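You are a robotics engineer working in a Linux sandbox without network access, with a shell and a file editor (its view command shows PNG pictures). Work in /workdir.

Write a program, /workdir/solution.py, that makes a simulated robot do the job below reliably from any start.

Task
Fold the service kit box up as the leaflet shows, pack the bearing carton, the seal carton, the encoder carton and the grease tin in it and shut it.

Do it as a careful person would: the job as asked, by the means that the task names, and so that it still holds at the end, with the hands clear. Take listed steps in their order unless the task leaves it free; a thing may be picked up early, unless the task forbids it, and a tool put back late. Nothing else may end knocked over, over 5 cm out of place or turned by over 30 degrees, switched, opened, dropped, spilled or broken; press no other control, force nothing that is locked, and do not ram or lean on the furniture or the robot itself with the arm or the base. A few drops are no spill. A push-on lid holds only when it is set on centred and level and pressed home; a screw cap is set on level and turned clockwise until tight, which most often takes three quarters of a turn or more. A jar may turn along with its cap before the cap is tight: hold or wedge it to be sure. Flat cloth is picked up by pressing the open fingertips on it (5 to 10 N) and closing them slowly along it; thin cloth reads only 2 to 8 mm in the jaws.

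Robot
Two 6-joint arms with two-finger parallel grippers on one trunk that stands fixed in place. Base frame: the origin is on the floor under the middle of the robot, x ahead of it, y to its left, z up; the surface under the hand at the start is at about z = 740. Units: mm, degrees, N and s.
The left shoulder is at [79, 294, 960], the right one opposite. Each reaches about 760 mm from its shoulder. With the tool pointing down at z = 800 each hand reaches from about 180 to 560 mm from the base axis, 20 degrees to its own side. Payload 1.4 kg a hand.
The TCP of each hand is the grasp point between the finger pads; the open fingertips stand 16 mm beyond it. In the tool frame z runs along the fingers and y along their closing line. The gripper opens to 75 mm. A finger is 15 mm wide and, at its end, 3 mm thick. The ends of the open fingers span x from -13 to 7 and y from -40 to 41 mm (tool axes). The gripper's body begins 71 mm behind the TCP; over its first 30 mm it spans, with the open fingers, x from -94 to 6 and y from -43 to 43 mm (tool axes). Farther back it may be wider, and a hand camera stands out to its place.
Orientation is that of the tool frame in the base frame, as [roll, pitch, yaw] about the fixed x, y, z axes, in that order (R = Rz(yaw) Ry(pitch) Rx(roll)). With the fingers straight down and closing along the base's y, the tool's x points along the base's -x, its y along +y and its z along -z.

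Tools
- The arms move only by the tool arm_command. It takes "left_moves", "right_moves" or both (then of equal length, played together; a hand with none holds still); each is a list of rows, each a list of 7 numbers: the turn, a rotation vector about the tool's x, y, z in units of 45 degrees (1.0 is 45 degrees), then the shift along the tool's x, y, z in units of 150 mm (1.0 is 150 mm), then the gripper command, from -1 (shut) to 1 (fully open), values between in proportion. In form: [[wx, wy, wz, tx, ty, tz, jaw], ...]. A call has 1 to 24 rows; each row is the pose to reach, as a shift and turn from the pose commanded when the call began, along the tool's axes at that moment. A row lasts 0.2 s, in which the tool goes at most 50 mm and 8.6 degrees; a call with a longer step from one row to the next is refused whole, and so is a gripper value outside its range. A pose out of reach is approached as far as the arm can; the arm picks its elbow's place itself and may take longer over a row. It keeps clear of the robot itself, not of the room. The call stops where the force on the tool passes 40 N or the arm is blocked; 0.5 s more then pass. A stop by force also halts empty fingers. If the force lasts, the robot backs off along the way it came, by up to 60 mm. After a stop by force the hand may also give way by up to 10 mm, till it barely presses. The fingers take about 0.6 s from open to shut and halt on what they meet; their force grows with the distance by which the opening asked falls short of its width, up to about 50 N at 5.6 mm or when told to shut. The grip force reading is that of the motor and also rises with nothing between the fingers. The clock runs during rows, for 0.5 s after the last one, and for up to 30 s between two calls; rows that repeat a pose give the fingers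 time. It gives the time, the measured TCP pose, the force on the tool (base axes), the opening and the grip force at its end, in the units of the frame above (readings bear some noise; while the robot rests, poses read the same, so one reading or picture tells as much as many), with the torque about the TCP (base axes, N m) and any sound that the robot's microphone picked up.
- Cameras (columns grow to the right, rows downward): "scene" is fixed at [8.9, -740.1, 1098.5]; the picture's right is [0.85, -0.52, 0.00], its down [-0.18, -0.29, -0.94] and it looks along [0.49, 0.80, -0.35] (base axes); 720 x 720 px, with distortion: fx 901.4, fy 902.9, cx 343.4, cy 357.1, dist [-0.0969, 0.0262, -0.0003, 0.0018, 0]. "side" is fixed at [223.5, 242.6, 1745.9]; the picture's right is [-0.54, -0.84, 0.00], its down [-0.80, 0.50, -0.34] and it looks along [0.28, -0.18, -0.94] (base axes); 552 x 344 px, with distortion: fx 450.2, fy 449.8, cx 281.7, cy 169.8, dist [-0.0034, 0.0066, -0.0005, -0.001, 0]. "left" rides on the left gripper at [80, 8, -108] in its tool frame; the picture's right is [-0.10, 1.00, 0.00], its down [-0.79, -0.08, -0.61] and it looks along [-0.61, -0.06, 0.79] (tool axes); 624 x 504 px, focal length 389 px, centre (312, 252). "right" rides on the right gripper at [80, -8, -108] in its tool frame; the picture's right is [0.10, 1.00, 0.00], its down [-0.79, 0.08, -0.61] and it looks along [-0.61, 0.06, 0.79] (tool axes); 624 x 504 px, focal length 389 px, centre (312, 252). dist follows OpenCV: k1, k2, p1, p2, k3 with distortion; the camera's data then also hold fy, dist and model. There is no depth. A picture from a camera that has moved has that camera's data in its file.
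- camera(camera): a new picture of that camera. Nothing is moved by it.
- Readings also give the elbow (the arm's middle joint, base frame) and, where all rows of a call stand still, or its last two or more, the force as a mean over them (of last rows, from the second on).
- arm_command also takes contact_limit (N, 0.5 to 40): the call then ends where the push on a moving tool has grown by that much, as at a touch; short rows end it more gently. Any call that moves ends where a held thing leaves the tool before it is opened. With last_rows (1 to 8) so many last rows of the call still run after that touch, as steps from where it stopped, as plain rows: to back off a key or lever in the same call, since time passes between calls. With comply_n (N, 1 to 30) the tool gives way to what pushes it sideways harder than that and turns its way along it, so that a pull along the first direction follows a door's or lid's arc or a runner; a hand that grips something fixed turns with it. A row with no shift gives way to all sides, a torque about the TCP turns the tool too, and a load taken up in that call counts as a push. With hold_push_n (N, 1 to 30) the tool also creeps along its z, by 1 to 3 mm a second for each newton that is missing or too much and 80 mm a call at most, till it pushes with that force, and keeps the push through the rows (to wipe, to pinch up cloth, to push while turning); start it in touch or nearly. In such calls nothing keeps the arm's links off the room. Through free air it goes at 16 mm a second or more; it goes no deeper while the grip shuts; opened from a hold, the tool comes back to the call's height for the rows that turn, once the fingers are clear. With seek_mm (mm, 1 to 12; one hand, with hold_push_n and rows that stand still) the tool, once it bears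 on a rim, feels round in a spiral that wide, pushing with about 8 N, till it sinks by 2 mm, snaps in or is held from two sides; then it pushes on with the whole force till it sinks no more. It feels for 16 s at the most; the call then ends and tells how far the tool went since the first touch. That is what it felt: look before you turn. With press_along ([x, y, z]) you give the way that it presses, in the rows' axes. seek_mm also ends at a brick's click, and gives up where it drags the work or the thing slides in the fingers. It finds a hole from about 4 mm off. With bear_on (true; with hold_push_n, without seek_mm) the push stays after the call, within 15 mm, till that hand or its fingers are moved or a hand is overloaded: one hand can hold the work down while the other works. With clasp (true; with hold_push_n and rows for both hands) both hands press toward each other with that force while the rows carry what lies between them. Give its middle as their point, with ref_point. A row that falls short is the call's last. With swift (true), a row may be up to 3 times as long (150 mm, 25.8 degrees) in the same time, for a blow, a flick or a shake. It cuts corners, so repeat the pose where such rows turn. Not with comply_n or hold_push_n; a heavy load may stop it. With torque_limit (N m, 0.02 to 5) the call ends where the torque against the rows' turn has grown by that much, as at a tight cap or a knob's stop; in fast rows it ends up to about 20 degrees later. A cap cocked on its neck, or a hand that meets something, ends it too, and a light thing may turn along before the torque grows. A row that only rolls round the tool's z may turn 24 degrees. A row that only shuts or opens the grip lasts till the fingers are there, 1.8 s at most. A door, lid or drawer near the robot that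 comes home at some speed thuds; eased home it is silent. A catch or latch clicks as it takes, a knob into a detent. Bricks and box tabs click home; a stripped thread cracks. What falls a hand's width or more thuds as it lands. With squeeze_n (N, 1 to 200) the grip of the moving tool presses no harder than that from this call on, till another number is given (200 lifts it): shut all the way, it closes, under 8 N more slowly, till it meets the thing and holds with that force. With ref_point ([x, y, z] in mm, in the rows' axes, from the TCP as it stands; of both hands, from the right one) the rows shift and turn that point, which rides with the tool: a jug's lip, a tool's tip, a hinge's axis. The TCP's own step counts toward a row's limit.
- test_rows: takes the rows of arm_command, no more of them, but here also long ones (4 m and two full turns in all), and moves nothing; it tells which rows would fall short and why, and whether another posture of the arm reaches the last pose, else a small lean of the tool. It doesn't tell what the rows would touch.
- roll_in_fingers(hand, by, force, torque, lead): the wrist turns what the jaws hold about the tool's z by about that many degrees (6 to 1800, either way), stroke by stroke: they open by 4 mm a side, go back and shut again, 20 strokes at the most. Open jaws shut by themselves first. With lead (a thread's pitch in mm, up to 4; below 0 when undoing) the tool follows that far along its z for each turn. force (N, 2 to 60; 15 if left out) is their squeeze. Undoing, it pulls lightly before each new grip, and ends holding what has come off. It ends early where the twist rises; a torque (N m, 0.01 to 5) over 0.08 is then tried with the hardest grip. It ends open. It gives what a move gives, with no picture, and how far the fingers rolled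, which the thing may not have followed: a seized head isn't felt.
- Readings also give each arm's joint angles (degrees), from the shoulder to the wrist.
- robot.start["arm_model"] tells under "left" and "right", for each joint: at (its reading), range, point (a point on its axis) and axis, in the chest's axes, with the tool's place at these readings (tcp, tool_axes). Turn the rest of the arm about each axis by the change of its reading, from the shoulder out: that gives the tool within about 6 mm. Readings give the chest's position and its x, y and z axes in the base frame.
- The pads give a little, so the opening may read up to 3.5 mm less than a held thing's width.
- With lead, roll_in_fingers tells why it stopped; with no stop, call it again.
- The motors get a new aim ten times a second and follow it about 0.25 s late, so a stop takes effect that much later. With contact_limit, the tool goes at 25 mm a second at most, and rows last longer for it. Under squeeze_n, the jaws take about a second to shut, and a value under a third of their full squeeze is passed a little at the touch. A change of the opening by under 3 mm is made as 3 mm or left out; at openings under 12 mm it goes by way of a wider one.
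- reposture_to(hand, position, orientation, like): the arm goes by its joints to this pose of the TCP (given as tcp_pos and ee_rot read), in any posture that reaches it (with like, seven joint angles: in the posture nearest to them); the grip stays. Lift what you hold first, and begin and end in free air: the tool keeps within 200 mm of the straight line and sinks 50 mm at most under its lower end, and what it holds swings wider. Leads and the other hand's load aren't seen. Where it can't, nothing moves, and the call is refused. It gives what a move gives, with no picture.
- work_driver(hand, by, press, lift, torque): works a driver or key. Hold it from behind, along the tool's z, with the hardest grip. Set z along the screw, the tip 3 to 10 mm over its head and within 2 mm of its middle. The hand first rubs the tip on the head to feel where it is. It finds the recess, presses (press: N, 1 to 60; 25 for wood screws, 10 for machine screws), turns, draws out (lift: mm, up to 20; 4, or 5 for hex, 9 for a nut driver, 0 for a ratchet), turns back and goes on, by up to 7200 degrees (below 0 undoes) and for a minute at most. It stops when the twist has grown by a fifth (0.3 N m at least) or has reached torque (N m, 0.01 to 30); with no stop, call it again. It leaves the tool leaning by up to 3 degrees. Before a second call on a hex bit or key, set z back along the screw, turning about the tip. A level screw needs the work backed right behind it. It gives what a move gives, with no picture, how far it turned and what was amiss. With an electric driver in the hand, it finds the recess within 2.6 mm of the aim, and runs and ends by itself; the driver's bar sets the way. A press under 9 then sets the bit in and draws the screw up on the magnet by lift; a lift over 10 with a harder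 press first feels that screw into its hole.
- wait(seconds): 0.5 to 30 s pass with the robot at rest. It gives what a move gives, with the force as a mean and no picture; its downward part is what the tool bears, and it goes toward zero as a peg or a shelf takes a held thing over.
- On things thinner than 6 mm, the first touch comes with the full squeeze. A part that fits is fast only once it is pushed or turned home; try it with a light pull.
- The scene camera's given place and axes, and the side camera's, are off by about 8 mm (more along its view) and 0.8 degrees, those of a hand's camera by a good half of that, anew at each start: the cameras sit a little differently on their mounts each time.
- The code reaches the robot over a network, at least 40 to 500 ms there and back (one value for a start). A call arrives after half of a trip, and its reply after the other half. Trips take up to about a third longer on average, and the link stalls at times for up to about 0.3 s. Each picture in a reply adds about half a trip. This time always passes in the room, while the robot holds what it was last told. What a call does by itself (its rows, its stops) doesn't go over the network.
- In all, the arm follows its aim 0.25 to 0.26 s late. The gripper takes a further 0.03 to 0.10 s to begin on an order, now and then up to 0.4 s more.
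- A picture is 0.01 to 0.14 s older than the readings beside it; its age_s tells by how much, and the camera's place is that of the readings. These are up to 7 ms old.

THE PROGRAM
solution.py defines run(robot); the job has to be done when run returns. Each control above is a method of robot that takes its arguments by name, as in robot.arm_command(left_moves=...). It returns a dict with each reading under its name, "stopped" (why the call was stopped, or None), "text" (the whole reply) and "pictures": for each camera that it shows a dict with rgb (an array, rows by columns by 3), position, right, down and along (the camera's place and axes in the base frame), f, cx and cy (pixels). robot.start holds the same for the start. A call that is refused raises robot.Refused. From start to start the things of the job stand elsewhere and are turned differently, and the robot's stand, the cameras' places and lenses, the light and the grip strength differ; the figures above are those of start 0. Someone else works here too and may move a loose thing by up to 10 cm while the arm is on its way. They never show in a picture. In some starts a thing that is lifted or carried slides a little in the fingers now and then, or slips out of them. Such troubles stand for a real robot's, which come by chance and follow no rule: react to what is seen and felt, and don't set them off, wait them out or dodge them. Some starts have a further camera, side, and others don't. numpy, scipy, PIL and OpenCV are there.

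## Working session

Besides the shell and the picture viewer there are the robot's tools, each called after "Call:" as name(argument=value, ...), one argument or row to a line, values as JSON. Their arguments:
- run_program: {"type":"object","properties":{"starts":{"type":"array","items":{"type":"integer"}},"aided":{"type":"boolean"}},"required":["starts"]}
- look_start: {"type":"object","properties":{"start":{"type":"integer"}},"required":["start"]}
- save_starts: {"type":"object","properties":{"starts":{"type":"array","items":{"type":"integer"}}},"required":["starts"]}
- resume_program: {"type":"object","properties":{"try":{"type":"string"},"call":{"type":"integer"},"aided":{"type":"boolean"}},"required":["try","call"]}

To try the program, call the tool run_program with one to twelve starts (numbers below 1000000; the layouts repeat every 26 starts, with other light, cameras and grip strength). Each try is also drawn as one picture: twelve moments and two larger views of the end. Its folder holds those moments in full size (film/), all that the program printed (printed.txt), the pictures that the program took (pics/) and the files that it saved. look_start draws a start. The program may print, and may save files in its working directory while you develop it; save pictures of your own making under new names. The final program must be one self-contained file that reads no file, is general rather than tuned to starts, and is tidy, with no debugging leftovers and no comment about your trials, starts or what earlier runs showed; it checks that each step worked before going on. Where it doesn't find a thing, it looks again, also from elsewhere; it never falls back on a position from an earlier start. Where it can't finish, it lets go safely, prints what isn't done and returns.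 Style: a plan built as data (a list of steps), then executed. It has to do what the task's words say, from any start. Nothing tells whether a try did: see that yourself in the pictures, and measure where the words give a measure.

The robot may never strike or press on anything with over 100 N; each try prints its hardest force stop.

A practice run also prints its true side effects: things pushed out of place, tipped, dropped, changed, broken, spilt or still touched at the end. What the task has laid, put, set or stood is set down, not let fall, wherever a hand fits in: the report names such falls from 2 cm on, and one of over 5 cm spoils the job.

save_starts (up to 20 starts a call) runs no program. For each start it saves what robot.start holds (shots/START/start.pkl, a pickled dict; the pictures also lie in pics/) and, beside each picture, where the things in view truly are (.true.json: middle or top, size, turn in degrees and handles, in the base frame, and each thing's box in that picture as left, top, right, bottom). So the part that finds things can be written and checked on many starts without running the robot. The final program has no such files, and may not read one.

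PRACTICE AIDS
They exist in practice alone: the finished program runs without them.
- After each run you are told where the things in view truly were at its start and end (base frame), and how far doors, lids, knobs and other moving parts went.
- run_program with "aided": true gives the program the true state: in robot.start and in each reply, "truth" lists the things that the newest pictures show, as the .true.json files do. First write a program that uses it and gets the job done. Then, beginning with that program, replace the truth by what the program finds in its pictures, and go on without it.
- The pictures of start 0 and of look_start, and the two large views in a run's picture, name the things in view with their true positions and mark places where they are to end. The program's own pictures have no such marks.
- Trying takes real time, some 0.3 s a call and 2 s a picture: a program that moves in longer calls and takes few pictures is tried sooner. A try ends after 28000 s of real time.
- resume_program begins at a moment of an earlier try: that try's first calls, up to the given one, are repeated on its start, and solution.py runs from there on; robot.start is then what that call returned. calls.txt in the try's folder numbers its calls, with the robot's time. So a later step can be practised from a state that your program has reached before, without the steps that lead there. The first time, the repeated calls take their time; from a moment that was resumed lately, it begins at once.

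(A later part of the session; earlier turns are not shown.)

```bash
cd /workdir/dev; cat p7a_slide.py p7b_fold.py
```

```text
# --------------------------------------------------------- sliding the box

def carried(goal, box, there):
    """A goal that has moved with the box."""
    turn = rot(EZ, there.yaw - box.yaw)
    return replace(goal, point=there.at(0, 0) + turn @ (goal.point - box.at(0, 0)), axes=turn @ goal.axes)


HANDLES = {"side+": (-35, 0, 35), "side-": (-35, 0, 35), "wing+": (225,), "wing-": (225,), "flap": (0,)}


def slide(job, goal):
    """Take the box by a panel that stands up, and slide it to a place or a part of the way."""
    box = job.box
    walls = {n: places for n, places in HANDLES.items() if box.angles[n] > 55 and ("side" in n or box.angles["back"] < 5)}
    grips = job.plan(hold_ways(box, walls), box, walls) if walls else []
    for share in (1, 0.6, 0.3):
        there = box.toward(goal, share)
        later = lambda w: [carried(g, box, b) for g in w.goals for b in (box.toward(there, 0.5), there)]
        ways = [replace(w, goals=w.goals + later(w), cost=w.cost + 2 * ("side" not in w.detail.name)) for w in grips]
        ways = rank(job.body, ways, list(job.things.values()), job.edge)
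        if ways:
            break
    else:
        raise Trouble("the box cannot be slid")
    way, hand = ways[0], ways[0].hand
    job.note("slide", hand, way.detail.name, way.detail.stance, "%.1f" % way.cost)
    job.rest(other(hand))
    hold(job, way)
    end = wall_grip(way.detail, there, 0, UPRIGHT).shifted(-job.miss(hand, wall_grip(way.detail, job.box, 0, UPRIGHT)))
    job.move(hand, end, step=15, turn=3)
    release(job, hand, end.shifted(job.aim(hand, end, 2.5)))
    job.belief.expect_place(there, 10)
    job.look(hand, "scene")
    turn = rot(EZ, job.box.yaw - box.yaw)
    for thing in job.things.values():
        if box.holds(thing.centre):
            thing.centre, thing.axes = job.box.at(0, 0) + turn @ (thing.centre - box.at(0, 0)), turn @ thing.axes


def overhangs(box, edge):
    return min(box.centre[0] - 65, box.outline()[:, 0].mean() - 70) < edge


def crowding(job, box, there):
    """How unwelcome a place for the box is, for the table's edge and what stands in the way."""
    def overlaps(b):
        points = b.outline()
        gaps = [t.gaps(points * LEVEL + (TABLE + 2) * EZ).min() for t in job.things.values() if not box.holds(t.centre)]
        return np.array(gaps)

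    fixed = np.array([name not in CELLS for name, t in job.things.items() if not box.holds(t.centre)])
    least = np.min([overlaps(box.toward(there, share)) for share in (0.25, 0.5, 0.75, 1)], 0)
    struck = least < np.minimum(overlaps(box) - 1, np.where(fixed, 25, 8))
    return (struck * np.where(fixed, PROHIBITIVE, 3)).sum() + PROHIBITIVE * (overhangs(there, job.edge) or there.outline()[:, 0].min() < 175)


GOOD_ENOUGH = 4.5


def effort(job, step, box):
    """The chosen ways for a step, and their cost."""
    try:
        ways = step.choose(job, box)
    except Trouble:
        return 2 * PROHIBITIVE, None
    return sum(w.cost for w in ways), ways


def rough_effort(job, step, box, places):
    """A quick estimate of a step's cost with the box at each of the places."""
    workers, helpers = step.workers(job, box), step.helpers(job, box)
    costs = [strain_elsewhere(job.arms[h], workers, box, places) for h in HANDS]
    if helpers:
        costs = [c + strain_elsewhere(job.arms[other(h)], helpers, box, places) for c, h in zip(costs, HANDS)]
    return np.minimum(*costs)


def better_place(job, steps, present):
    """A place for the box that suits the next step, and if it can be those after it."""
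    box = job.box
    if all(box.angles[name] < 55 for name in HANDLES):
        return None
    places = np.array(list(product(range(330, 520, 25), range(-160, 161, 40), np.arange(-45, 46, 15) + 180 * round(box.yaw / 180))), float)
    boxes = [replace(box, centre=p[:2], yaw=p[2]) for p in places]
    extra = np.array([crowding(job, box, b) + box.distance(b) / 250 for b in boxes])
    keep = np.nonzero(extra < PROHIBITIVE)[0]
    rough, later = rough_effort(job, steps[0], box, places[keep]), steps[0].outcome(box)
    keep, rough = keep[rough < PROHIBITIVE], rough[rough < PROHIBITIVE]
    if not len(keep):
        return None
    for step in steps[1:4]:
        extra[keep] += 0.3 * np.minimum(rough_effort(job, step, later, places[keep]), 2 * GOOD_ENOUGH)
        later = step.outcome(later)
    best, lowest, tried = None, np.inf, []
    for k in keep[np.argsort(rough + extra[keep])]:
        if len(tried) >= (8 if best else 25):
            break
        if all(boxes[k].distance(b) > 45 for b in tried):
            tried.append(boxes[k])
            cost = effort(job, steps[0], boxes[k])[0]
            if cost < min(0.75 * present, PROHIBITIVE) and cost + extra[k] < lowest:
                best, lowest = boxes[k], cost + extra[k]
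    return best


def arrange(job, steps, comfort):
    """Ways for the first of the steps. The box is slid to a better place first if they are awkward."""
    cost, ways = effort(job, steps[0], job.box)
    cost += PROHIBITIVE * overhangs(job.box, job.edge - 25)
    for allowed in np.minimum(comfort + vec(0, 2, 4, 5), PROHIBITIVE):
        there = better_place(job, steps, cost) if cost > allowed else None
        if there is None:
            break
        job.note("awkward", steps[0], "%.1f" % cost, "to", there.centre, there.yaw)
        slide(job, there)
        cost, ways = effort(job, steps[0], job.box)
    if ways is None:
        raise Trouble("it is out of reach")
    job.note("==", steps[0], [(w.hand, getattr(w.detail, "stance", None) or [getattr(d, "stance", d) for d in w.detail or ()], round(float(w.cost), 1)) for w in ways])
    job.make_room(ways[-1])
    return ways


# ------------------------------------------------- the sides, wings and flap

STARTED = 30.0


def flap_of(name):
    """How far a panel's edge is from its crease, and the places along the crease where it can be worked."""
    return {"side": (WALL, (-55, -28, 0, 28, 55)), "wing": (43.8, (205, 228, 250)),
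            "flap": (44.4, (-30, 0, 30)), "top": (57.6, (-16, 0, 16))}[name[:4]]


def over_foot(crease, foot, height, roll=0.0):
    return Goal(foot + height * crease.up, crease.axes(roll), OPEN, crease.inner_tip(OPEN))


class Pinch(Step):
    """The inner finger stands on the parent panel. The outer one is squeezed to the panel's
    edge and takes it up as the hand rolls."""
    comfort = 3.5

    @staticmethod
    def path(crease, inside, begin, turn):
        """As the hand rolls, the inner finger slides to the crease."""
        length, path = flap_of(crease.name)[0], []
        below = min(length * sind(begin), 16)
        for angle in np.linspace(begin, begin + turn, 10):
            foot = crease.point - inside * np.interp(angle - begin, (10, 35), (1, 0.2)) * crease.out + CARD / 2 * crease.up
            span = crease.point + length * crease.ray(angle) - CARD / 2 * crease.ray(angle + 90) - foot
            width = math.sqrt(span @ span - below ** 2)
            roll = math.degrees(math.atan2(span @ crease.up, span @ crease.out) - math.atan2(below, width))
            lift = crease_moment(crease.name, angle - 0.7 * begin) / length * crease.ray(angle + 90)
            force = -24 * crease.up - np.interp(roll, (-2, 10), (2, 6)) * crease.out
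            path.append(Goal(foot, crease.axes(roll), 0, crease.inner_tip(width), force, np.cross(span, lift) / 1000))
        return [replace(path[0], moment=np.cross(12 * crease.out, path[0].force) / 1000)] + path[1:]

    def foothold(self, begin):
        """How far inside the crease the inner finger comes down."""
        return max(11 + begin / 3, 60 - flap_of(self.name)[0])

    def workers(self, job, box):
        (length, places), ways = flap_of(self.name), []
        for (hand, crease, cost), turn in product(stances(box, self.name, places), (52, 40)):
            path = [replace(g, jaw=length + 10) for g in self.path(crease, self.foothold(0), 10, turn)]
            goals = [over_foot(crease, path[0].point, h, -2.3) for h in (70, 0)] + path[:3] + path[-1:]
            ways.append(Way(hand, goals, cost + (52 - turn) / 20, (crease, turn)))
        return ways

    def act(self, job, way):
        job.approach(way)
        hand, arm, length, turn = way.hand, job.arms[way.hand], flap_of(self.name)[0], way.detail[1]
        begin, crease = max(job.box.angles[self.name], 0), way.detail[0].on(job.box)
        foot = self.path(crease, self.foothold(begin), begin, turn)[0].point
        shift = job.aim(hand, over_foot(crease, foot, 8 + length * sind(begin), -2.3)) * LEVEL
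        stand = over_foot(crease, foot + shift, 0, -2.3)
        both = replace(stand, force=-13 * crease.up, moment=np.cross(25 * crease.out, -13 * crease.up) / 1000)
        job.land(hand, stand, both)
        job.move(hand, replace(both, jaw=0, offset=crease.inner_tip(length + self.foothold(0) + 1), force=both.force - 2 * crease.out), hold=2, squeeze_n=5)
        job.note("touch", hand, crease)
        if arm.width > length * cosd(begin) + 3:
            path = self.path(crease, arm.width - length * cosd(begin), begin, turn)
            shift = (arm.at(crease.inner_tip(arm.width)) - path[0].point) * LEVEL
            job.move(hand, path[0].shifted(shift), step=12)
            for part in (path[:1], path[1:]):
                if not job.body.move(hand, *(g.shifted(shift) for g in part), turn=6, step=30, squeeze_n=18):
                    break
                job.note("roll", hand, crease)
        foot = arm.at(crease.inner_tip(arm.width))
        job.move(hand, replace(over_foot(crease, foot, 0, 15), force=-5 * crease.up), *(over_foot(crease, foot, h) for h in (8, 70)))
        job.look(hand, folds={self.name: (begin - 5, 80)})


@dataclass
class Fold(Step):
    """The inner finger stands on the parent panel. The jaws close on a panel that has been started, first on its
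    edge and then on its outer face, so that their opening sets its angle. It is taken as far as `end`."""
    end: float = 135.0
    comfort = 1.4

    def path(self, crease, inside, begin):
        length, foot, path = flap_of(crease.name)[0], crease.point - inside * crease.out + CARD / 2 * crease.up, []
        for angle in np.linspace(begin, self.end if inside > 40 else min(self.end, 135), 9):
            roll = np.interp(angle, (begin, max(begin + 35, 110), 150, 172), (0, 38, 38, 30))
            line, face = crease.ray(roll), crease.ray(angle - 90)
            width = ((crease.point - foot) @ face + CARD / 2) / (line @ face) + 1.5 * sind(roll)
            if angle - roll < 90:
                width = (crease.point + length * crease.ray(angle) + CARD / 2 * face - foot) @ line
            width, (weight, pull) = min(width, OPEN), (20, 2) if angle < 115 else (16, 5)
            path.append(Goal(foot, crease.axes(roll), width - 1.5, crease.inner_tip(width), -weight * crease.up - pull * crease.out))
        return path

    def reach_in(self, angle):
        """How far inside the crease the inner finger can stand while the outer one clears the panel's edge."""
        return min(OPEN - 8 - flap_of(self.name)[0] * cosd(angle), 48)

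    def workers(self, job, box):
        ways, begin = [], max(box.angles[self.name], 35)
        for hand, crease, cost in stances(box, self.name, flap_of(self.name)[1]):
            path = self.path(crease, self.reach_in(begin), begin)
            ways.append(Way(hand, [over_foot(crease, path[0].point, 70), path[0], path[3], path[5], path[-1]], cost, crease))
        return ways

    def act(self, job, way):
        job.approach(way)
        hand, begin, crease = way.hand, job.box.angles[self.name], way.detail.on(job.box)
        foot = self.path(crease, self.reach_in(begin), begin)[0].point
        shift = job.aim(hand, over_foot(crease, foot, flap_of(self.name)[0] * sind(begin) + 8)) * LEVEL
        stand = over_foot(crease, foot + shift, 0)
        job.land(hand, stand, replace(stand, force=-10 * crease.up))
        landed = job.arms[hand].at(stand.offset)
        path = self.path(crease, (crease.point - landed) @ crease.out, begin)
        path, back = [g.shifted(crease.axis * ((landed - g.point) @ crease.axis)) for g in path], []
        job.note("stand", hand, crease)
        for part in (path[:1], path[1:3], path[3:5], path[5:7], path[7:8], path[8:], path[8:]):
            if not job.body.move(hand, *part, step=20, turn=4, squeeze_n=30):
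                break
            job.note("at w%.1f" % part[-1].jaw, hand, crease)
            back = [replace(part[0], force=0.75 * part[0].force)] + back[:2]
        job.move(hand, *back, replace(over_foot(crease, path[0].point, 0), force=-4 * crease.up),
                 *(over_foot(crease, path[0].point + 6 * crease.out, height) for height in (10, 75)))
        job.look(hand, folds={self.name: (begin - 5, 110)})


class Press(Step):
    """The shut fingers push a standing side far over, so that it stays upright. The other hand holds the box down."""

    def goal(self, crease, rest, angle):
        """From where its ears meet the flat walls, a side resists more and more."""
        moment = crease_moment(self.name, angle) * np.clip((angle - rest) / 55, 0, 1) + 22 * max(angle - 136, 0)
        lever, off, normal = np.interp(angle, (90, 130), (38, 43)), 4.5 + 14 * sind(max(100 - angle, 0)), crease.ray(angle + 90)
        return Goal(crease.point + lever * crease.ray(angle) - off * normal, crease.axes(-6), 0, tip_point(crease.lean), moment / lever * normal)

    def done(self, job):
        """Each try gains less than the one before, and the rolled wall can pull the rest."""
        return job.box.angles[self.name] > self.least - 2 * self.tries

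    def beside(self, crease, rest):
        return self.goal(crease, rest, rest).shifted(12 * crease.out)

    def creases(self):
        return {self.name: (60, 100), tuple(family(self.name)[1:]): (-35, 0)}

    def workers(self, job, box):
        ways, rest = [], box.angles[self.name]
        for hand, crease, cost in stances(box, self.name, flap_of(self.name)[1]):
            beside = self.beside(crease, rest)
            ways.append(Way(hand, [beside.shifted(45 * EZ), beside, *(self.goal(crease, rest, a) for a in (100, 130, 155))], cost, crease))
        return ways

    def helpers(self, job, box):
        inward = -Crease(box, self.name, 0).out
        far = np.sign(inward @ box.axes[:, 0])
        return pin_ways(box, [(far * u, v, 16) for u in (0, 45) for v in (-110, -40, 40, 110)], 8 * inward)

    def mismatch(self, worker, helper):
        return ((helper.detail[1] - worker.detail.stance[0]) / 90) ** 2

    def act(self, job, worker, helper):
        hand, down = worker.hand, pin(job, helper)
        job.approach(worker)
        rest, crease = job.box.angles[self.name], worker.detail.on(job.box)
        end, beside = overfold(self.angle) + (rest > 76) * min(self.angle - rest, 6), self.beside(crease, rest)
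        shift = job.aim(hand, beside)
        for angle in (*np.arange(rest + 10, end - 5, 12), end, end):
            shift = shift + 0.7 * np.clip(braced(job, hand, [self.goal(crease, rest, angle)], shift, down, step=15), -15, 15)
            job.note("%.0f" % angle, hand, crease)
        eased = self.goal(crease, rest, 115).slack()
        job.follow({hand: [self.goal(crease, rest, 130), eased, eased.shifted(45 * EZ)], helper.hand: [down]}, step=20)
        job.look(hand, folds=self.creases())
        unpin(job, helper.hand, down)


# ----------------------------------------------------------------- the ears

class Twist(Step):
    """Pinch an ear and twist it in, while the other hand holds the box down."""

    def goal(self, box, grip, angle, jaw):
        """The fingers come down along the crease and lie on both faces of the ear."""
        camera, lean = grip
        crease = Crease(box, self.name, 119 * np.sign(PANELS[self.name].outline[0, 0]))
        down, ray = -np.sign(crease.axis[2]) * crease.axis, crease.ray(angle)
        axes = np.column_stack([camera * ray, camera * np.cross(down, ray), down]) @ rot(EY, -lean)
        return Goal(crease.point + 40 * ray, axes, jaw)

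    def creases(self):
        return {self.name: (-15, 115), PANELS[self.name].parent: (70, 98)}

    def sweep(self, box, ahead):
        """Where the twist begins and ends. The jaws may come down `ahead` of the ear, which their closing then turns."""
        rest = box.angles[self.name]
        return rest + ahead, overfold(self.angle) + (rest > 45) * min((self.angle - rest) / 2, 10)

    def workers(self, job, box):
        ways = []
        for ahead, camera, lean in product((0, 25)[:1 + (box.angles[self.name] < 45)], (1, -1), (-30, -15, 0, 15, 30)):
            begin, end = self.sweep(box, ahead)
            turns = (begin, 45 + ahead), (max(begin, 45), 3), (self.angle, 26), (110, 3), (end, 3)
            goals = [self.goal(box, (camera, lean), *turn) for turn in turns]
            goals = [goals[0].shifted(65 * EZ), *goals, goals[2].shifted(65 * EZ)]
            ways += [Way(hand, goals, ahead / 60 + abs(lean) / 60, ((camera, lean), ahead)) for hand in HANDS]
        return ways

    def helpers(self, job, box):
        return pin_ways(box, [(u, -np.sign(PANELS[self.name].pivot[1]) * v, 14) for u in (-45, 0, 45) for v in (30, 110, 160)])

    def mismatch(self, worker, helper):
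        return np.linalg.norm(helper.goals[-1].point - worker.goals[3].point) / 300

    def act(self, job, worker, helper):
        hand, (grip, ahead), down = worker.hand, worker.detail, pin(job, helper)
        job.approach(worker)
        (begin, end), eased = self.sweep(job.box, ahead), self.angle + 18
        at = partial(self.goal, job.box, grip)
        astride = at(begin, 45 + ahead)
        shift = job.aim(hand, astride.shifted(34 * EZ))
        job.move(hand, astride.shifted(shift), step=15)
        job.move(hand, astride.shifted(shift, jaw=0), hold=3, squeeze_n=30)
        job.note("  pinched", job.arms[hand].width)
        job.move(hand, *[at(angle, 0) for angle in np.linspace(begin, end, int(end - begin) // 8 + 1)], turn=8.4, hold=12)
        job.note("  twisted", job.arms[hand].width, job.arms[hand].load.round(), job.spy.angles())
        job.move(hand, *[at(angle, 0) for angle in np.linspace(end, eased, 7)], turn=8.4)
        job.move(hand, at(eased, 26), at(eased, 26), at(self.angle, 26), at(self.angle, 26).shifted(65 * EZ))
        job.look(hand, folds=self.creases())
        unpin(job, helper.hand, down)
```

```bash
cd /workdir/dev; cat p7c_hem.py p7d_lid.py
```

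```text
# ----------------------------------------------------- the rolled front wall
# Its state is the front wall's angle and the curl: the sum of the two creases of its top.
# The first of these is the softer one and bends first.

FRONT_PANELS = ("front", "top", "inner", "side+", "side-", "front ear+", "front ear-")


def curled(box, wall, curl):
    top = min(0.83 * curl, 88)
    return box.folded({"front": wall, "top": top, "inner": curl - top})


class FrontStep(Step):
    """The helping hand holds the floor down behind the working one."""

    def helpers(self, job, box):
        spots = [(u, v, np.clip(800 / (HALF_V - v) + 4, 12, 16)) for u, v in product((-45, -15, 15, 45), (-5, 20, 45))]
        return pin_ways(box, spots, 14 * box.axes[:, 1])

    def creases(self):
        return {"front": (10, 92), ("top", "inner"): (15, 92)}

    def spoilt(self, job):
        return False

    def mismatch(self, worker, helper):
        return (helper.detail[1] / 45) ** 2 + ((helper.detail[0] - worker.detail.stance[0]) / 50) ** 2


class Curl(FrontStep):
    """The outer finger's pad pushes on the inner wall's edge and takes it off the table, by `least` millimetres."""
    EDGE_V, JAW = -192.2, 40.0
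    # How the three creases bend as the edge goes up, and the push that this takes.
    SHAPES = ((0, 0, 0, 8), (6, 6, 6, 10), (10, 14, 12, 11), (11, 26, 15, 11), (11, 38, 16, 9), (11, 50, 17, 7), (10, 60, 18, 5))

    def path(self, box, crease):
        """The push aims at the front wall's crease, so that the three panels buckle and don't rise as one."""
        path, rest = [], max(box.angles["top"] + box.angles["inner"], 0)
        for wall, top, inner, push in self.SHAPES:
            shape = box.folded({"front": wall + max(box.angles["front"], 0), "top": top + rest * (1 - top / 90), "inner": inner})
            edge = shape.on("inner", crease.stance[0], self.EDGE_V, -CARD / 2)
            force = push * (crease.point - edge) / np.linalg.norm(crease.point - edge) + 2 * EZ * (0 < top < 10)
            point = edge - np.clip(self.edge_height(box), 0, 22) * EZ
            path.append(Goal(point, crease.axes(0.4 * top - 10), self.JAW, crease.outer_tip(self.JAW), force))
        return [path[0].slack().shifted(11 * crease.out)] + path

    def edge_height(self, box):
        return box.on("inner", 0, self.EDGE_V, -CARD / 2)[2] - TABLE

    def progress(self, job):
        return self.edge_height(job.box)

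    def done(self, job):
        return super().done(job) and job.box.angles["top"] + job.box.angles["inner"] > 20 - 4 * self.tries

    def touched(self):
        return family("front")

    def creases(self):
        return {"front": (0, 25), "top": (0, 55)}

    def workers(self, job, box):
        ways = []
        for hand, crease, cost in stances(box, "front", (-15, 0, 15), (-20, -8, 8, 20, 32)):
            path = self.path(box, crease)
            ways.append(Way(hand, [path[0].shifted(60 * EZ), *path[:2], path[-1]], cost, crease))
        return ways

    def act(self, job, worker, helper):
        hand, down = worker.hand, pin(job, helper)
        job.approach(worker)
        crease = worker.detail.on(job.box)
        beside, *path = self.path(job.box, crease)
        shift = job.aim(hand, beside.shifted(6 * EZ)) * LEVEL
        job.move(hand, beside.shifted(shift, force=-4 * EZ), step=8)
        braced(job, hand, [replace(path[0], force=path[0].force - 3 * EZ)], shift, down, step=10, hold=2)
        job.note("touch", hand, crease)
        for part in (path, path[-1:]):
            shift = shift + 0.8 * np.clip(braced(job, hand, part, shift, down, step=20), -12, 12)
            job.note("", hand, crease)
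        away = replace(worker.goals[0], point=beside.point + 85 * EZ + 15 * crease.out)
        job.follow({hand: [path[-1].slack().shifted(15 * crease.out), away], helper.hand: [down]}, step=45)
        job.look(hand, folds=self.creases())
        unpin(job, helper.hand, down)


class Hoist(FrontStep):
    """Take the inner wall by its faces, curl it over, and draw the front wall up by it."""

    @staticmethod
    def path(box, crease):
        def goal(wall, curl):
            point = curled(box, wall, curl).on("inner", crease.stance[0], -ROLL_V - 30)
            return Goal(point, crease.axes(np.clip(wall + curl - 90, -58, 18)), 0)

        first = box.angles["front"], box.angles["top"] + box.angles["inner"]
        return [goal(*shape) for shape in (first, (10, 60), (8, 80), (5, 108), (25, 90), (45, 66), (62, 50), (45, 47), (30, 46))]

    def done(self, job):
        angles = job.box.angles
        return angles["front"] > self.least and angles["top"] + angles["inner"] > 33

    def outcome(self, box):
        return curled(box, self.angle, 46)

    def workers(self, job, box):
        ways = []
        for hand, crease, cost in stances(box, "front", (-15, 0, 15), (-20, -8, 8, 20, 32)):
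            path = self.path(box, crease)
            goals = [drawn_back(path[0], 60), drawn_back(path[0], 0), path[3], path[6], drawn_back(path[-1], 45)]
            ways.append(Way(hand, goals, cost, crease))
        return ways

    def act(self, job, worker, helper):
        hand, down = worker.hand, pin(job, helper)
        job.approach(worker)
        path = self.path(job.box, worker.detail.on(job.box))
        shift = job.aim(hand, drawn_back(path[0], 35))
        job.move(hand, drawn_back(path[0], 0).shifted(shift), step=20)
        job.move(hand, path[0].shifted(shift), hold=3, squeeze_n=40)
        for part in (path[1:4], path[3:4], path[4:7], path[6:7]):
            shift = shift + 0.8 * np.clip(braced(job, hand, part, shift, down), -20, 20)
            job.note("", hand, worker.detail)
        job.move(hand, *path[7:], *(drawn_back(path[-1], by) for by in (0, 0, 45)))
        job.look(hand, folds={"front": (0, 50), "top": (20, 60)})
        unpin(job, helper.hand, down)


class Roll(FrontStep):
    """Stand the front wall up, roll its inner wall in over the ears, and press the tabs home."""
    LEAN = -20.0
    # The hand's roll, the outer fingertip's height, the opening, and how hard the hand pushes inward and down.
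    CLOSING = ((-66, 36, 66, 8, 2), (-54, 31, 62, 6, 3), (-43, 29, 59, 3, 4), (-30, 26, 54, 1, 6), (-16, 23, 47, 1, 8),
               (-4, 20, 37, 3, 10), (0, 15, 30, 5, 12), (0, 9, 25, 6, 14))
    # The opening, the squeeze that brings the tabs over their slots, and the press on the wall's top.
    LATCHING = ((0, 50, 0), (0, 13, 0), (0, 13, 12), (0, 13, 22), (0, 13, 33), (15, 13, 30), (24, 13, 26))

    @staticmethod
    def raising(box, crease):
        """The outer fingertip stands the front wall up, while the inner one passes over the inner wall."""
        path, rest = [], np.clip(box.angles["front"], 22, 60)
        for wall in [*np.linspace(rest, 80, 8), 85]:
            normal, push = crease.ray(wall + 90), min(0.16 * (wall - rest), 0.06 * wall + 1.7)
            force = push * (normal - np.interp(wall, (45, 65), (0, 0.45)) * crease.ray(wall))
            path.append(Goal(crease.point + 45 * crease.ray(wall) - 1.5 * normal, crease.axes(-61 - wall / 12), OPEN, crease.outer_tip(OPEN), force))
        return [path[0].shifted(40 * crease.out)] + path

    def closing(self, crease):
        """The outer fingertip backs the front wall. The hand rolls about it and the jaws close,
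        so that the inner fingertip bears on the inner wall's face and takes it round and down over the ears."""
        path = []
        for roll, high, width, inward, press in self.CLOSING:
            outer, axes = crease.point + high * EZ + CARD * crease.out, crease.axes(roll)
            span = axes @ (crease.inner_tip(width) - crease.outer_tip(width))
            force = -max(inward, 7 * bool(self.tries)) * crease.out - press * EZ
            path.append(Goal(outer, axes, width, crease.outer_tip(width), force, np.cross(span, -press * EZ) / 1000))
        return path

    def latching(self, box, crease, jaw, press=0.0):
        """The hand leans over till its body bears on the wall's top."""
        axes, tips, heel = Crease(box, "front", *crease.stance[:2], self.LEAN).axes(0), vec(-5, 0, TIP), vec(-94, 0, -71)
        lever = axes @ (heel - tips)
        return Goal(crease.point + (WALL + 3 - lever[2]) * EZ - 3.5 * crease.out, axes, jaw, tips,
                    -press * EZ - 4 * crease.out, np.cross(lever, -press * EZ) / 1000)

    def touched(self):
        return FRONT_PANELS

    def outcome(self, box):
        return box.folded({**dict.fromkeys(FRONT_PANELS, 89.5), "top": 81, "inner": 98})

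    def progress(self, job):
        return 0.0

    def done(self, job):
        return job.box.angles["front"] > 84 and job.box.angles["top"] + job.box.angles["inner"] > 165

    def workers(self, job, box):
        ways = []
        for camera, lean, hand in product((1, -1), (-8, 0, 8, 20, 32), HANDS):
            crease = Crease(box, "front", -40 * camera, camera, lean)
            up, close = self.raising(box, crease), self.closing(crease)
            goals = [up[0].shifted(20 * EZ + 15 * crease.out), up[1], up[-1], close[0], close[4], close[-1],
                     self.latching(box, crease, 10, 30), wall_grip(crease, self.outcome(box), 40).shifted(60 * EZ)]
            ways.append(Way(hand, goals, abs(lean) / 60, crease))
        return ways

    def act(self, job, worker, helper):
        hand, arm, down = worker.hand, job.arms[worker.hand], pin(job, helper)
        job.approach(worker)
        box, crease = job.box, worker.detail.on(job.box)

        def check():
            tip = arm.at(crease.outer_tip(arm.width)) - crease.point
            if tip[2] > WALL - 2 or tip @ crease.out < -8:
                raise Trouble("the fingertip has slipped over the wall's top")

        start, *path = self.raising(box, crease)
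        shift, turn = job.aim(hand, start), 0.0
        for goal in path:
            shift = shift + 0.6 * braced(job, hand, [goal], shift, down, step=12)
            job.note("", hand, crease)
        job.ck()
        job.body.sounds.clear()
        for goal in self.closing(crease):
            for _ in range(3):
                check()
                told = goal.shifted(shift, axes=rot(crease.axis, turn) @ goal.axes)
                job.follow({hand: [told], helper.hand: [bracing(down, goal.force)]}, step=15, squeeze_n=35)
                miss, lag = job.miss(hand, goal), turn_of(goal.axes @ arm.pose()[1].T) @ crease.axis
                shift, turn = np.clip(shift + 0.5 * miss, -30, 30), np.clip(turn + 0.6 * lag, -14, 14)
                job.note("w%.0f" % goal.jaw, hand, crease)
                if np.radians(lag) * goal.jaw - miss[2] < 5 and miss @ crease.out > -5:
                    break
        check()
        job.ck()
        leant = self.latching(box, crease, 25).shifted(5 * EZ)
        job.follow({hand: [goal.slack().shifted(shift * LEVEL / 2), leant], helper.hand: [down]}, step=15)
        shift = np.clip(job.miss(hand, leant), -8, 8) * LEVEL
        job.note("leant", hand, crease)
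        for jaw, squeeze, press in 4 * self.LATCHING:
            if "click" not in job.body.sounds:
                job.body.move(hand, self.latching(box, crease, jaw, press).shifted(shift), step=15, hold=4 if squeeze > 20 else 1, squeeze_n=squeeze)
                job.note("w%d s%d p%d" % (jaw, squeeze, press), hand, crease)
        latched = "click" in job.body.sounds
        job.belief.fast = FRONT_PANELS * latched
        for name in job.belief.fast:
            job.belief.assume([FOLD[name]], self.outcome(box).angles[name], 0.5)
        free = self.latching(box, crease, 40).slack().shifted(shift)
        job.move(hand, replace(free, jaw=arm.jaw), free, free, worker.goals[-1])
        unpin(job, helper.hand, down)
        if latched:
            job.look(hand, "scene")
        else:
            job.review(self.creases())


# ------------------------------------------------------------------ the lid

class LidStep(Step):
    """The helping hand holds the box by a wall, at its front."""

    def touched(self):
        return family("back")

    def creases(self):
        return {"back": (0, 45), "lid": (0, 15)}

    def progress(self, job):
        return lid_slope(job.box)

    def done(self, job):
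        return self.progress(job) > self.least - self.tries

    def helpers(self, job, box):
        return hold_ways(box, {"front": (-40, 0, 40), "side+": (-48,), "side-": (-48,)})

    def rank_helpers(self, job, ways, box):
        return job.plan(ways, box, FRONT_PANELS)

    def act(self, job, worker, helper):
        grip = hold(job, helper)
        job.move(helper.hand, replace(grip, force=-12 * EZ))
        job.approach(worker)
        self.work(job, worker)
        release(job, helper.hand, grip)
        job.look(worker.hand, helper.hand, folds=self.creases())


class Peel(LidStep):
    """Take the lid off the table by its flap."""

    @staticmethod
    def path(box, crease, end):
        shapes = [box.folded({"back": back, "lid": min(back / 2, 10), "flap": box.angles["flap"] - min(back / 4, 5)})
                  for back in np.linspace(box.angles["back"], end, 8)]
        return [wall_grip(crease, shape, 0) for shape in shapes]

    def workers(self, job, box):
        ways = []
        for (hand, crease, cost), end in product(stances(box, "flap", (-25, 0, 25)), (55, 48, 42)):
            path = self.path(box, crease, end)
            goals = [drawn_back(path[0], 55), drawn_back(path[0], 0), path[-1], drawn_back(path[2], 55)]
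            ways.append(Way(hand, goals, cost + (55 - end) / 8 * (1 + self.tries), (crease, end)))
        return ways

    def work(self, job, way):
        hand, path = way.hand, self.path(job.box, *way.detail)
        shift = job.aim(hand, drawn_back(path[0], 35))
        job.move(hand, path[0].shifted(shift, jaw=36), step=20)
        job.move(hand, path[0].shifted(shift), hold=3, squeeze_n=20)
        job.move(hand, *path)
        job.aim(hand, path[-1], 3)
        job.move(hand, *path[:1:-1], *(drawn_back(path[2], by) for by in (0, 0, 55)))


# The lid's way: the back wall's angle and the lid's, how far along the lid the leading fingertip is,
# the hand's roll, its opening and its push. At the end the other finger stands behind the back wall.
LID_WAY = np.array([(8, 0, 125, -70, 0, 0), (20, 2, 124, -70, 0, 0.5), (32, 6, 120, -70, 0, 1), (50, 9, 100, -66, 0, 1.5),
                    (75, 10, 78, -58, 0, 2), (91, 14, 62, -48, 0, 2.5), (90, 30, 60, -42, OPEN, 2.5), (90, 45, 60, -38, OPEN, 3),
                    (90, 68, 60, -38, OPEN, 3.5), (90, 90, 60, -34, OPEN, 6)])
FLEX = 0.4  # mm that a fingertip yields to each newton without the readings showing it


def lid_slope(box):
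    return box.angles["back"] + box.angles["lid"]


def lid_goal(box, crease, slope):
    """The leading fingertip on the lid's outer face, when the lid has turned this far in all."""
    back, lid, along, roll, jaw, push = (np.interp(slope, LID_WAY[:, :2].sum(1), column) for column in LID_WAY.T)
    crease, shape = crease.on(box), box.folded({"back": back, "lid": lid})
    off = np.interp(slope, (8, 22, 38, 140, 150), (17, 11, 4, 3.5, 1.5))
    point = shape.on("lid", crease.stance[0], LID_V + along, FLEX * push - off)
    return Goal(point, crease.axes(roll), jaw, vec(0, crease.camera * jaw / 2, TIP), push * crease.ray(slope + 90))


def push_ways(box, end):
    ways = []
    for hand, crease, _ in stances(box, "back", (-30, 0, 30), (-40, -25, -10, 10, 25, 40)):
        goals = [lid_goal(box, crease, slope) for slope in np.linspace(lid_slope(box), end, 5)]
        behind = goals[0].slack().shifted(85 * crease.out)
        ways.append(Way(hand, [behind] + goals, (abs(crease.lean) + abs(crease.stance[0])) / 60, crease))
    return ways


def push_lid(job, way, begin, end, shifts):
    for slope in [s for s in (30, 50, 70, 88, 104, 120, 135, 144, 150, 155) if begin + 3 < s <= end]:
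        job.track({way.hand: lid_goal(job.box, way.detail, slope)}, shifts, step=20)
        job.note("  slope %.0f" % slope, shifts[way.hand].round(), job.arms[way.hand].load.round(), job.spy.angles())


def get_under_lid(job, way):
    first = lid_goal(job.box, way.detail, lid_slope(job.box))
    job.move(way.hand, first.shifted(job.aim(way.hand, first.slack().shifted(85 * way.detail.out), 2) - 3 * EZ))


class Raise(LidStep):
    """Push the lid up till the back wall stands, which sets its crease."""

    def workers(self, job, box):
        return push_ways(box, 104)

    def rank_helpers(self, job, ways, box):
        return job.plan(ways, box.folded({"back": 90, "lid": 18}), FRONT_PANELS)

    def work(self, job, way):
        get_under_lid(job, way)
        push_lid(job, way, lid_slope(job.box), 104, {way.hand: np.zeros(3)})
        back = [lid_goal(job.box, way.detail, slope).slack() for slope in (85, 70, 55, 40)]
        job.move(way.hand, *back, back[-1].shifted(70 * way.detail.out))


class Shut(Step):
    """One hand pushes the lid over. The other one first keeps the box from sliding, then steers the flap in."""
    LEAN = 54.0
    # The lid's slope, the flap's angle, the push on the flap and the added push on the lid.
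    TUCKING = ((152, 76, 1, 0), (153, 88, 3.5, 0), (154, 100, 6, 0), (154, 108, 7.5, 0), (154, 108, 7.5, 0), (158, 108, 7.5, 0),
               (162, 107, 7.5, 0), (166, 104, 7, 1), (168, 103, 7, 2), (171, 96, 4, 2))

    def done(self, job):
        """Only the flap's hold inside the front wall keeps the lid down."""
        return lid_slope(job.box) > 172

    def touched(self):
        return family("back")

    def creases(self):
        return {"back": (20, 95), "lid": (0, 95)}

    def from_front(self, box, v, height, push=0.0):
        """The open hand leans so far that its fingers' sloping edges stand upright."""
        return Goal(box.at(0, v, height), tool_axes(box.yaw - 90, self.LEAN), OPEN, vec(-5, 0, TIP), push * box.axes[:, 1])

    def on_flap(self, box, slope, flap, push):
        """The fingertips on the flap's outer face. The push takes the lid back till its wings meet the ears."""
        shape = box.folded({"back": 90 - min(push, 4), "lid": slope - 90 + min(push, 4), "flap": flap})
        _, v, height = (shape.on("flap", 0, FLAP_V + 27, FLEX * push - CARD / 2) - box.at(0, 0)) @ box.axes
        return self.from_front(box, v, max(height, 63), push)

    def workers(self, job, box):
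        return push_ways(box, 160)

    def helpers(self, job, box):
        goals = [self.from_front(box, v, height) for v, height in ((-116, 39), (-81, 39), (-61, 76))]
        return [Way(hand, goals) for hand in HANDS]

    def rank_helpers(self, job, ways, box):
        return job.plan(ways, box, family("back"))

    def act(self, job, worker, helper):
        front, rear, shifts = helper.hand, worker.hand, {worker.hand: np.zeros(3)}
        job.approach(helper)
        ahead, stop = -job.box.axes[:, 1], self.from_front(job.box, -HALF_V + 1, 39)
        job.move(front, stop.shifted(job.aim(front, stop.shifted(10 * ahead)) - ahead), step=8)
        job.approach(worker)
        get_under_lid(job, worker)
        push_lid(job, worker, lid_slope(job.box), 135, shifts)
        job.move(front, job.arms[front].goal.shifted(25 * ahead), self.from_front(job.box, -112, 100))
        push_lid(job, worker, 135, 150, shifts)
        job.look(front, folds={"back": (80, 95), "lid": (45, 80)})
        job.ck()
        box = job.box
        seen = lid_slope(box)
        shifts[front] = job.aim(front, self.on_flap(box, seen + 1, box.angles["flap"], 0).shifted(18 * ahead))
        for slope, flap, push, press in self.TUCKING:
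            on_flap = self.on_flap(box, max(slope + (seen - 150) * np.clip((166 - slope) / 12, 0, 1), seen), flap, push)
            on_lid = lid_goal(box, worker.detail, slope - 3)
            on_lid = replace(on_lid, force=on_lid.force + 0.5 * push * ahead - press * EZ)
            job.track({front: on_flap, rear: on_lid}, shifts, 0.5, step=10)
            job.note("  tuck", slope, flap, [job.miss(h, g).round() for h, g in ((front, on_flap), (rear, on_lid))], [job.arms[h].load.round() for h in (front, rear)], job.spy.angles())
        if job.miss(rear, on_lid)[2] < -7:
            raise Trouble("the flap did not go in")
        free = on_flap.slack().shifted(shifts[front])
        job.follow({front: [free, free.shifted(40 * ahead + 6 * EZ)], rear: [lid_goal(box, worker.detail, 172).shifted(shifts[rear])]}, step=12)
        home = lid_goal(box, worker.detail, 180).shifted(shifts[rear])
        job.move(rear, home, step=12, hold=3)
        job.move(rear, home.slack(), home.slack().shifted(70 * EZ - 30 * ahead))
        flap = box.angles["flap"]
        job.belief.assume([FOLD["flap"]], 88, 1.0)
        job.look(front, rear, folds={"back": (60, 95), "lid": (45, 95)})
        if not self.done(job):
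            job.belief.assume([FOLD["flap"]], flap, 10.0)
            raise Trouble("it did not stay shut")
```

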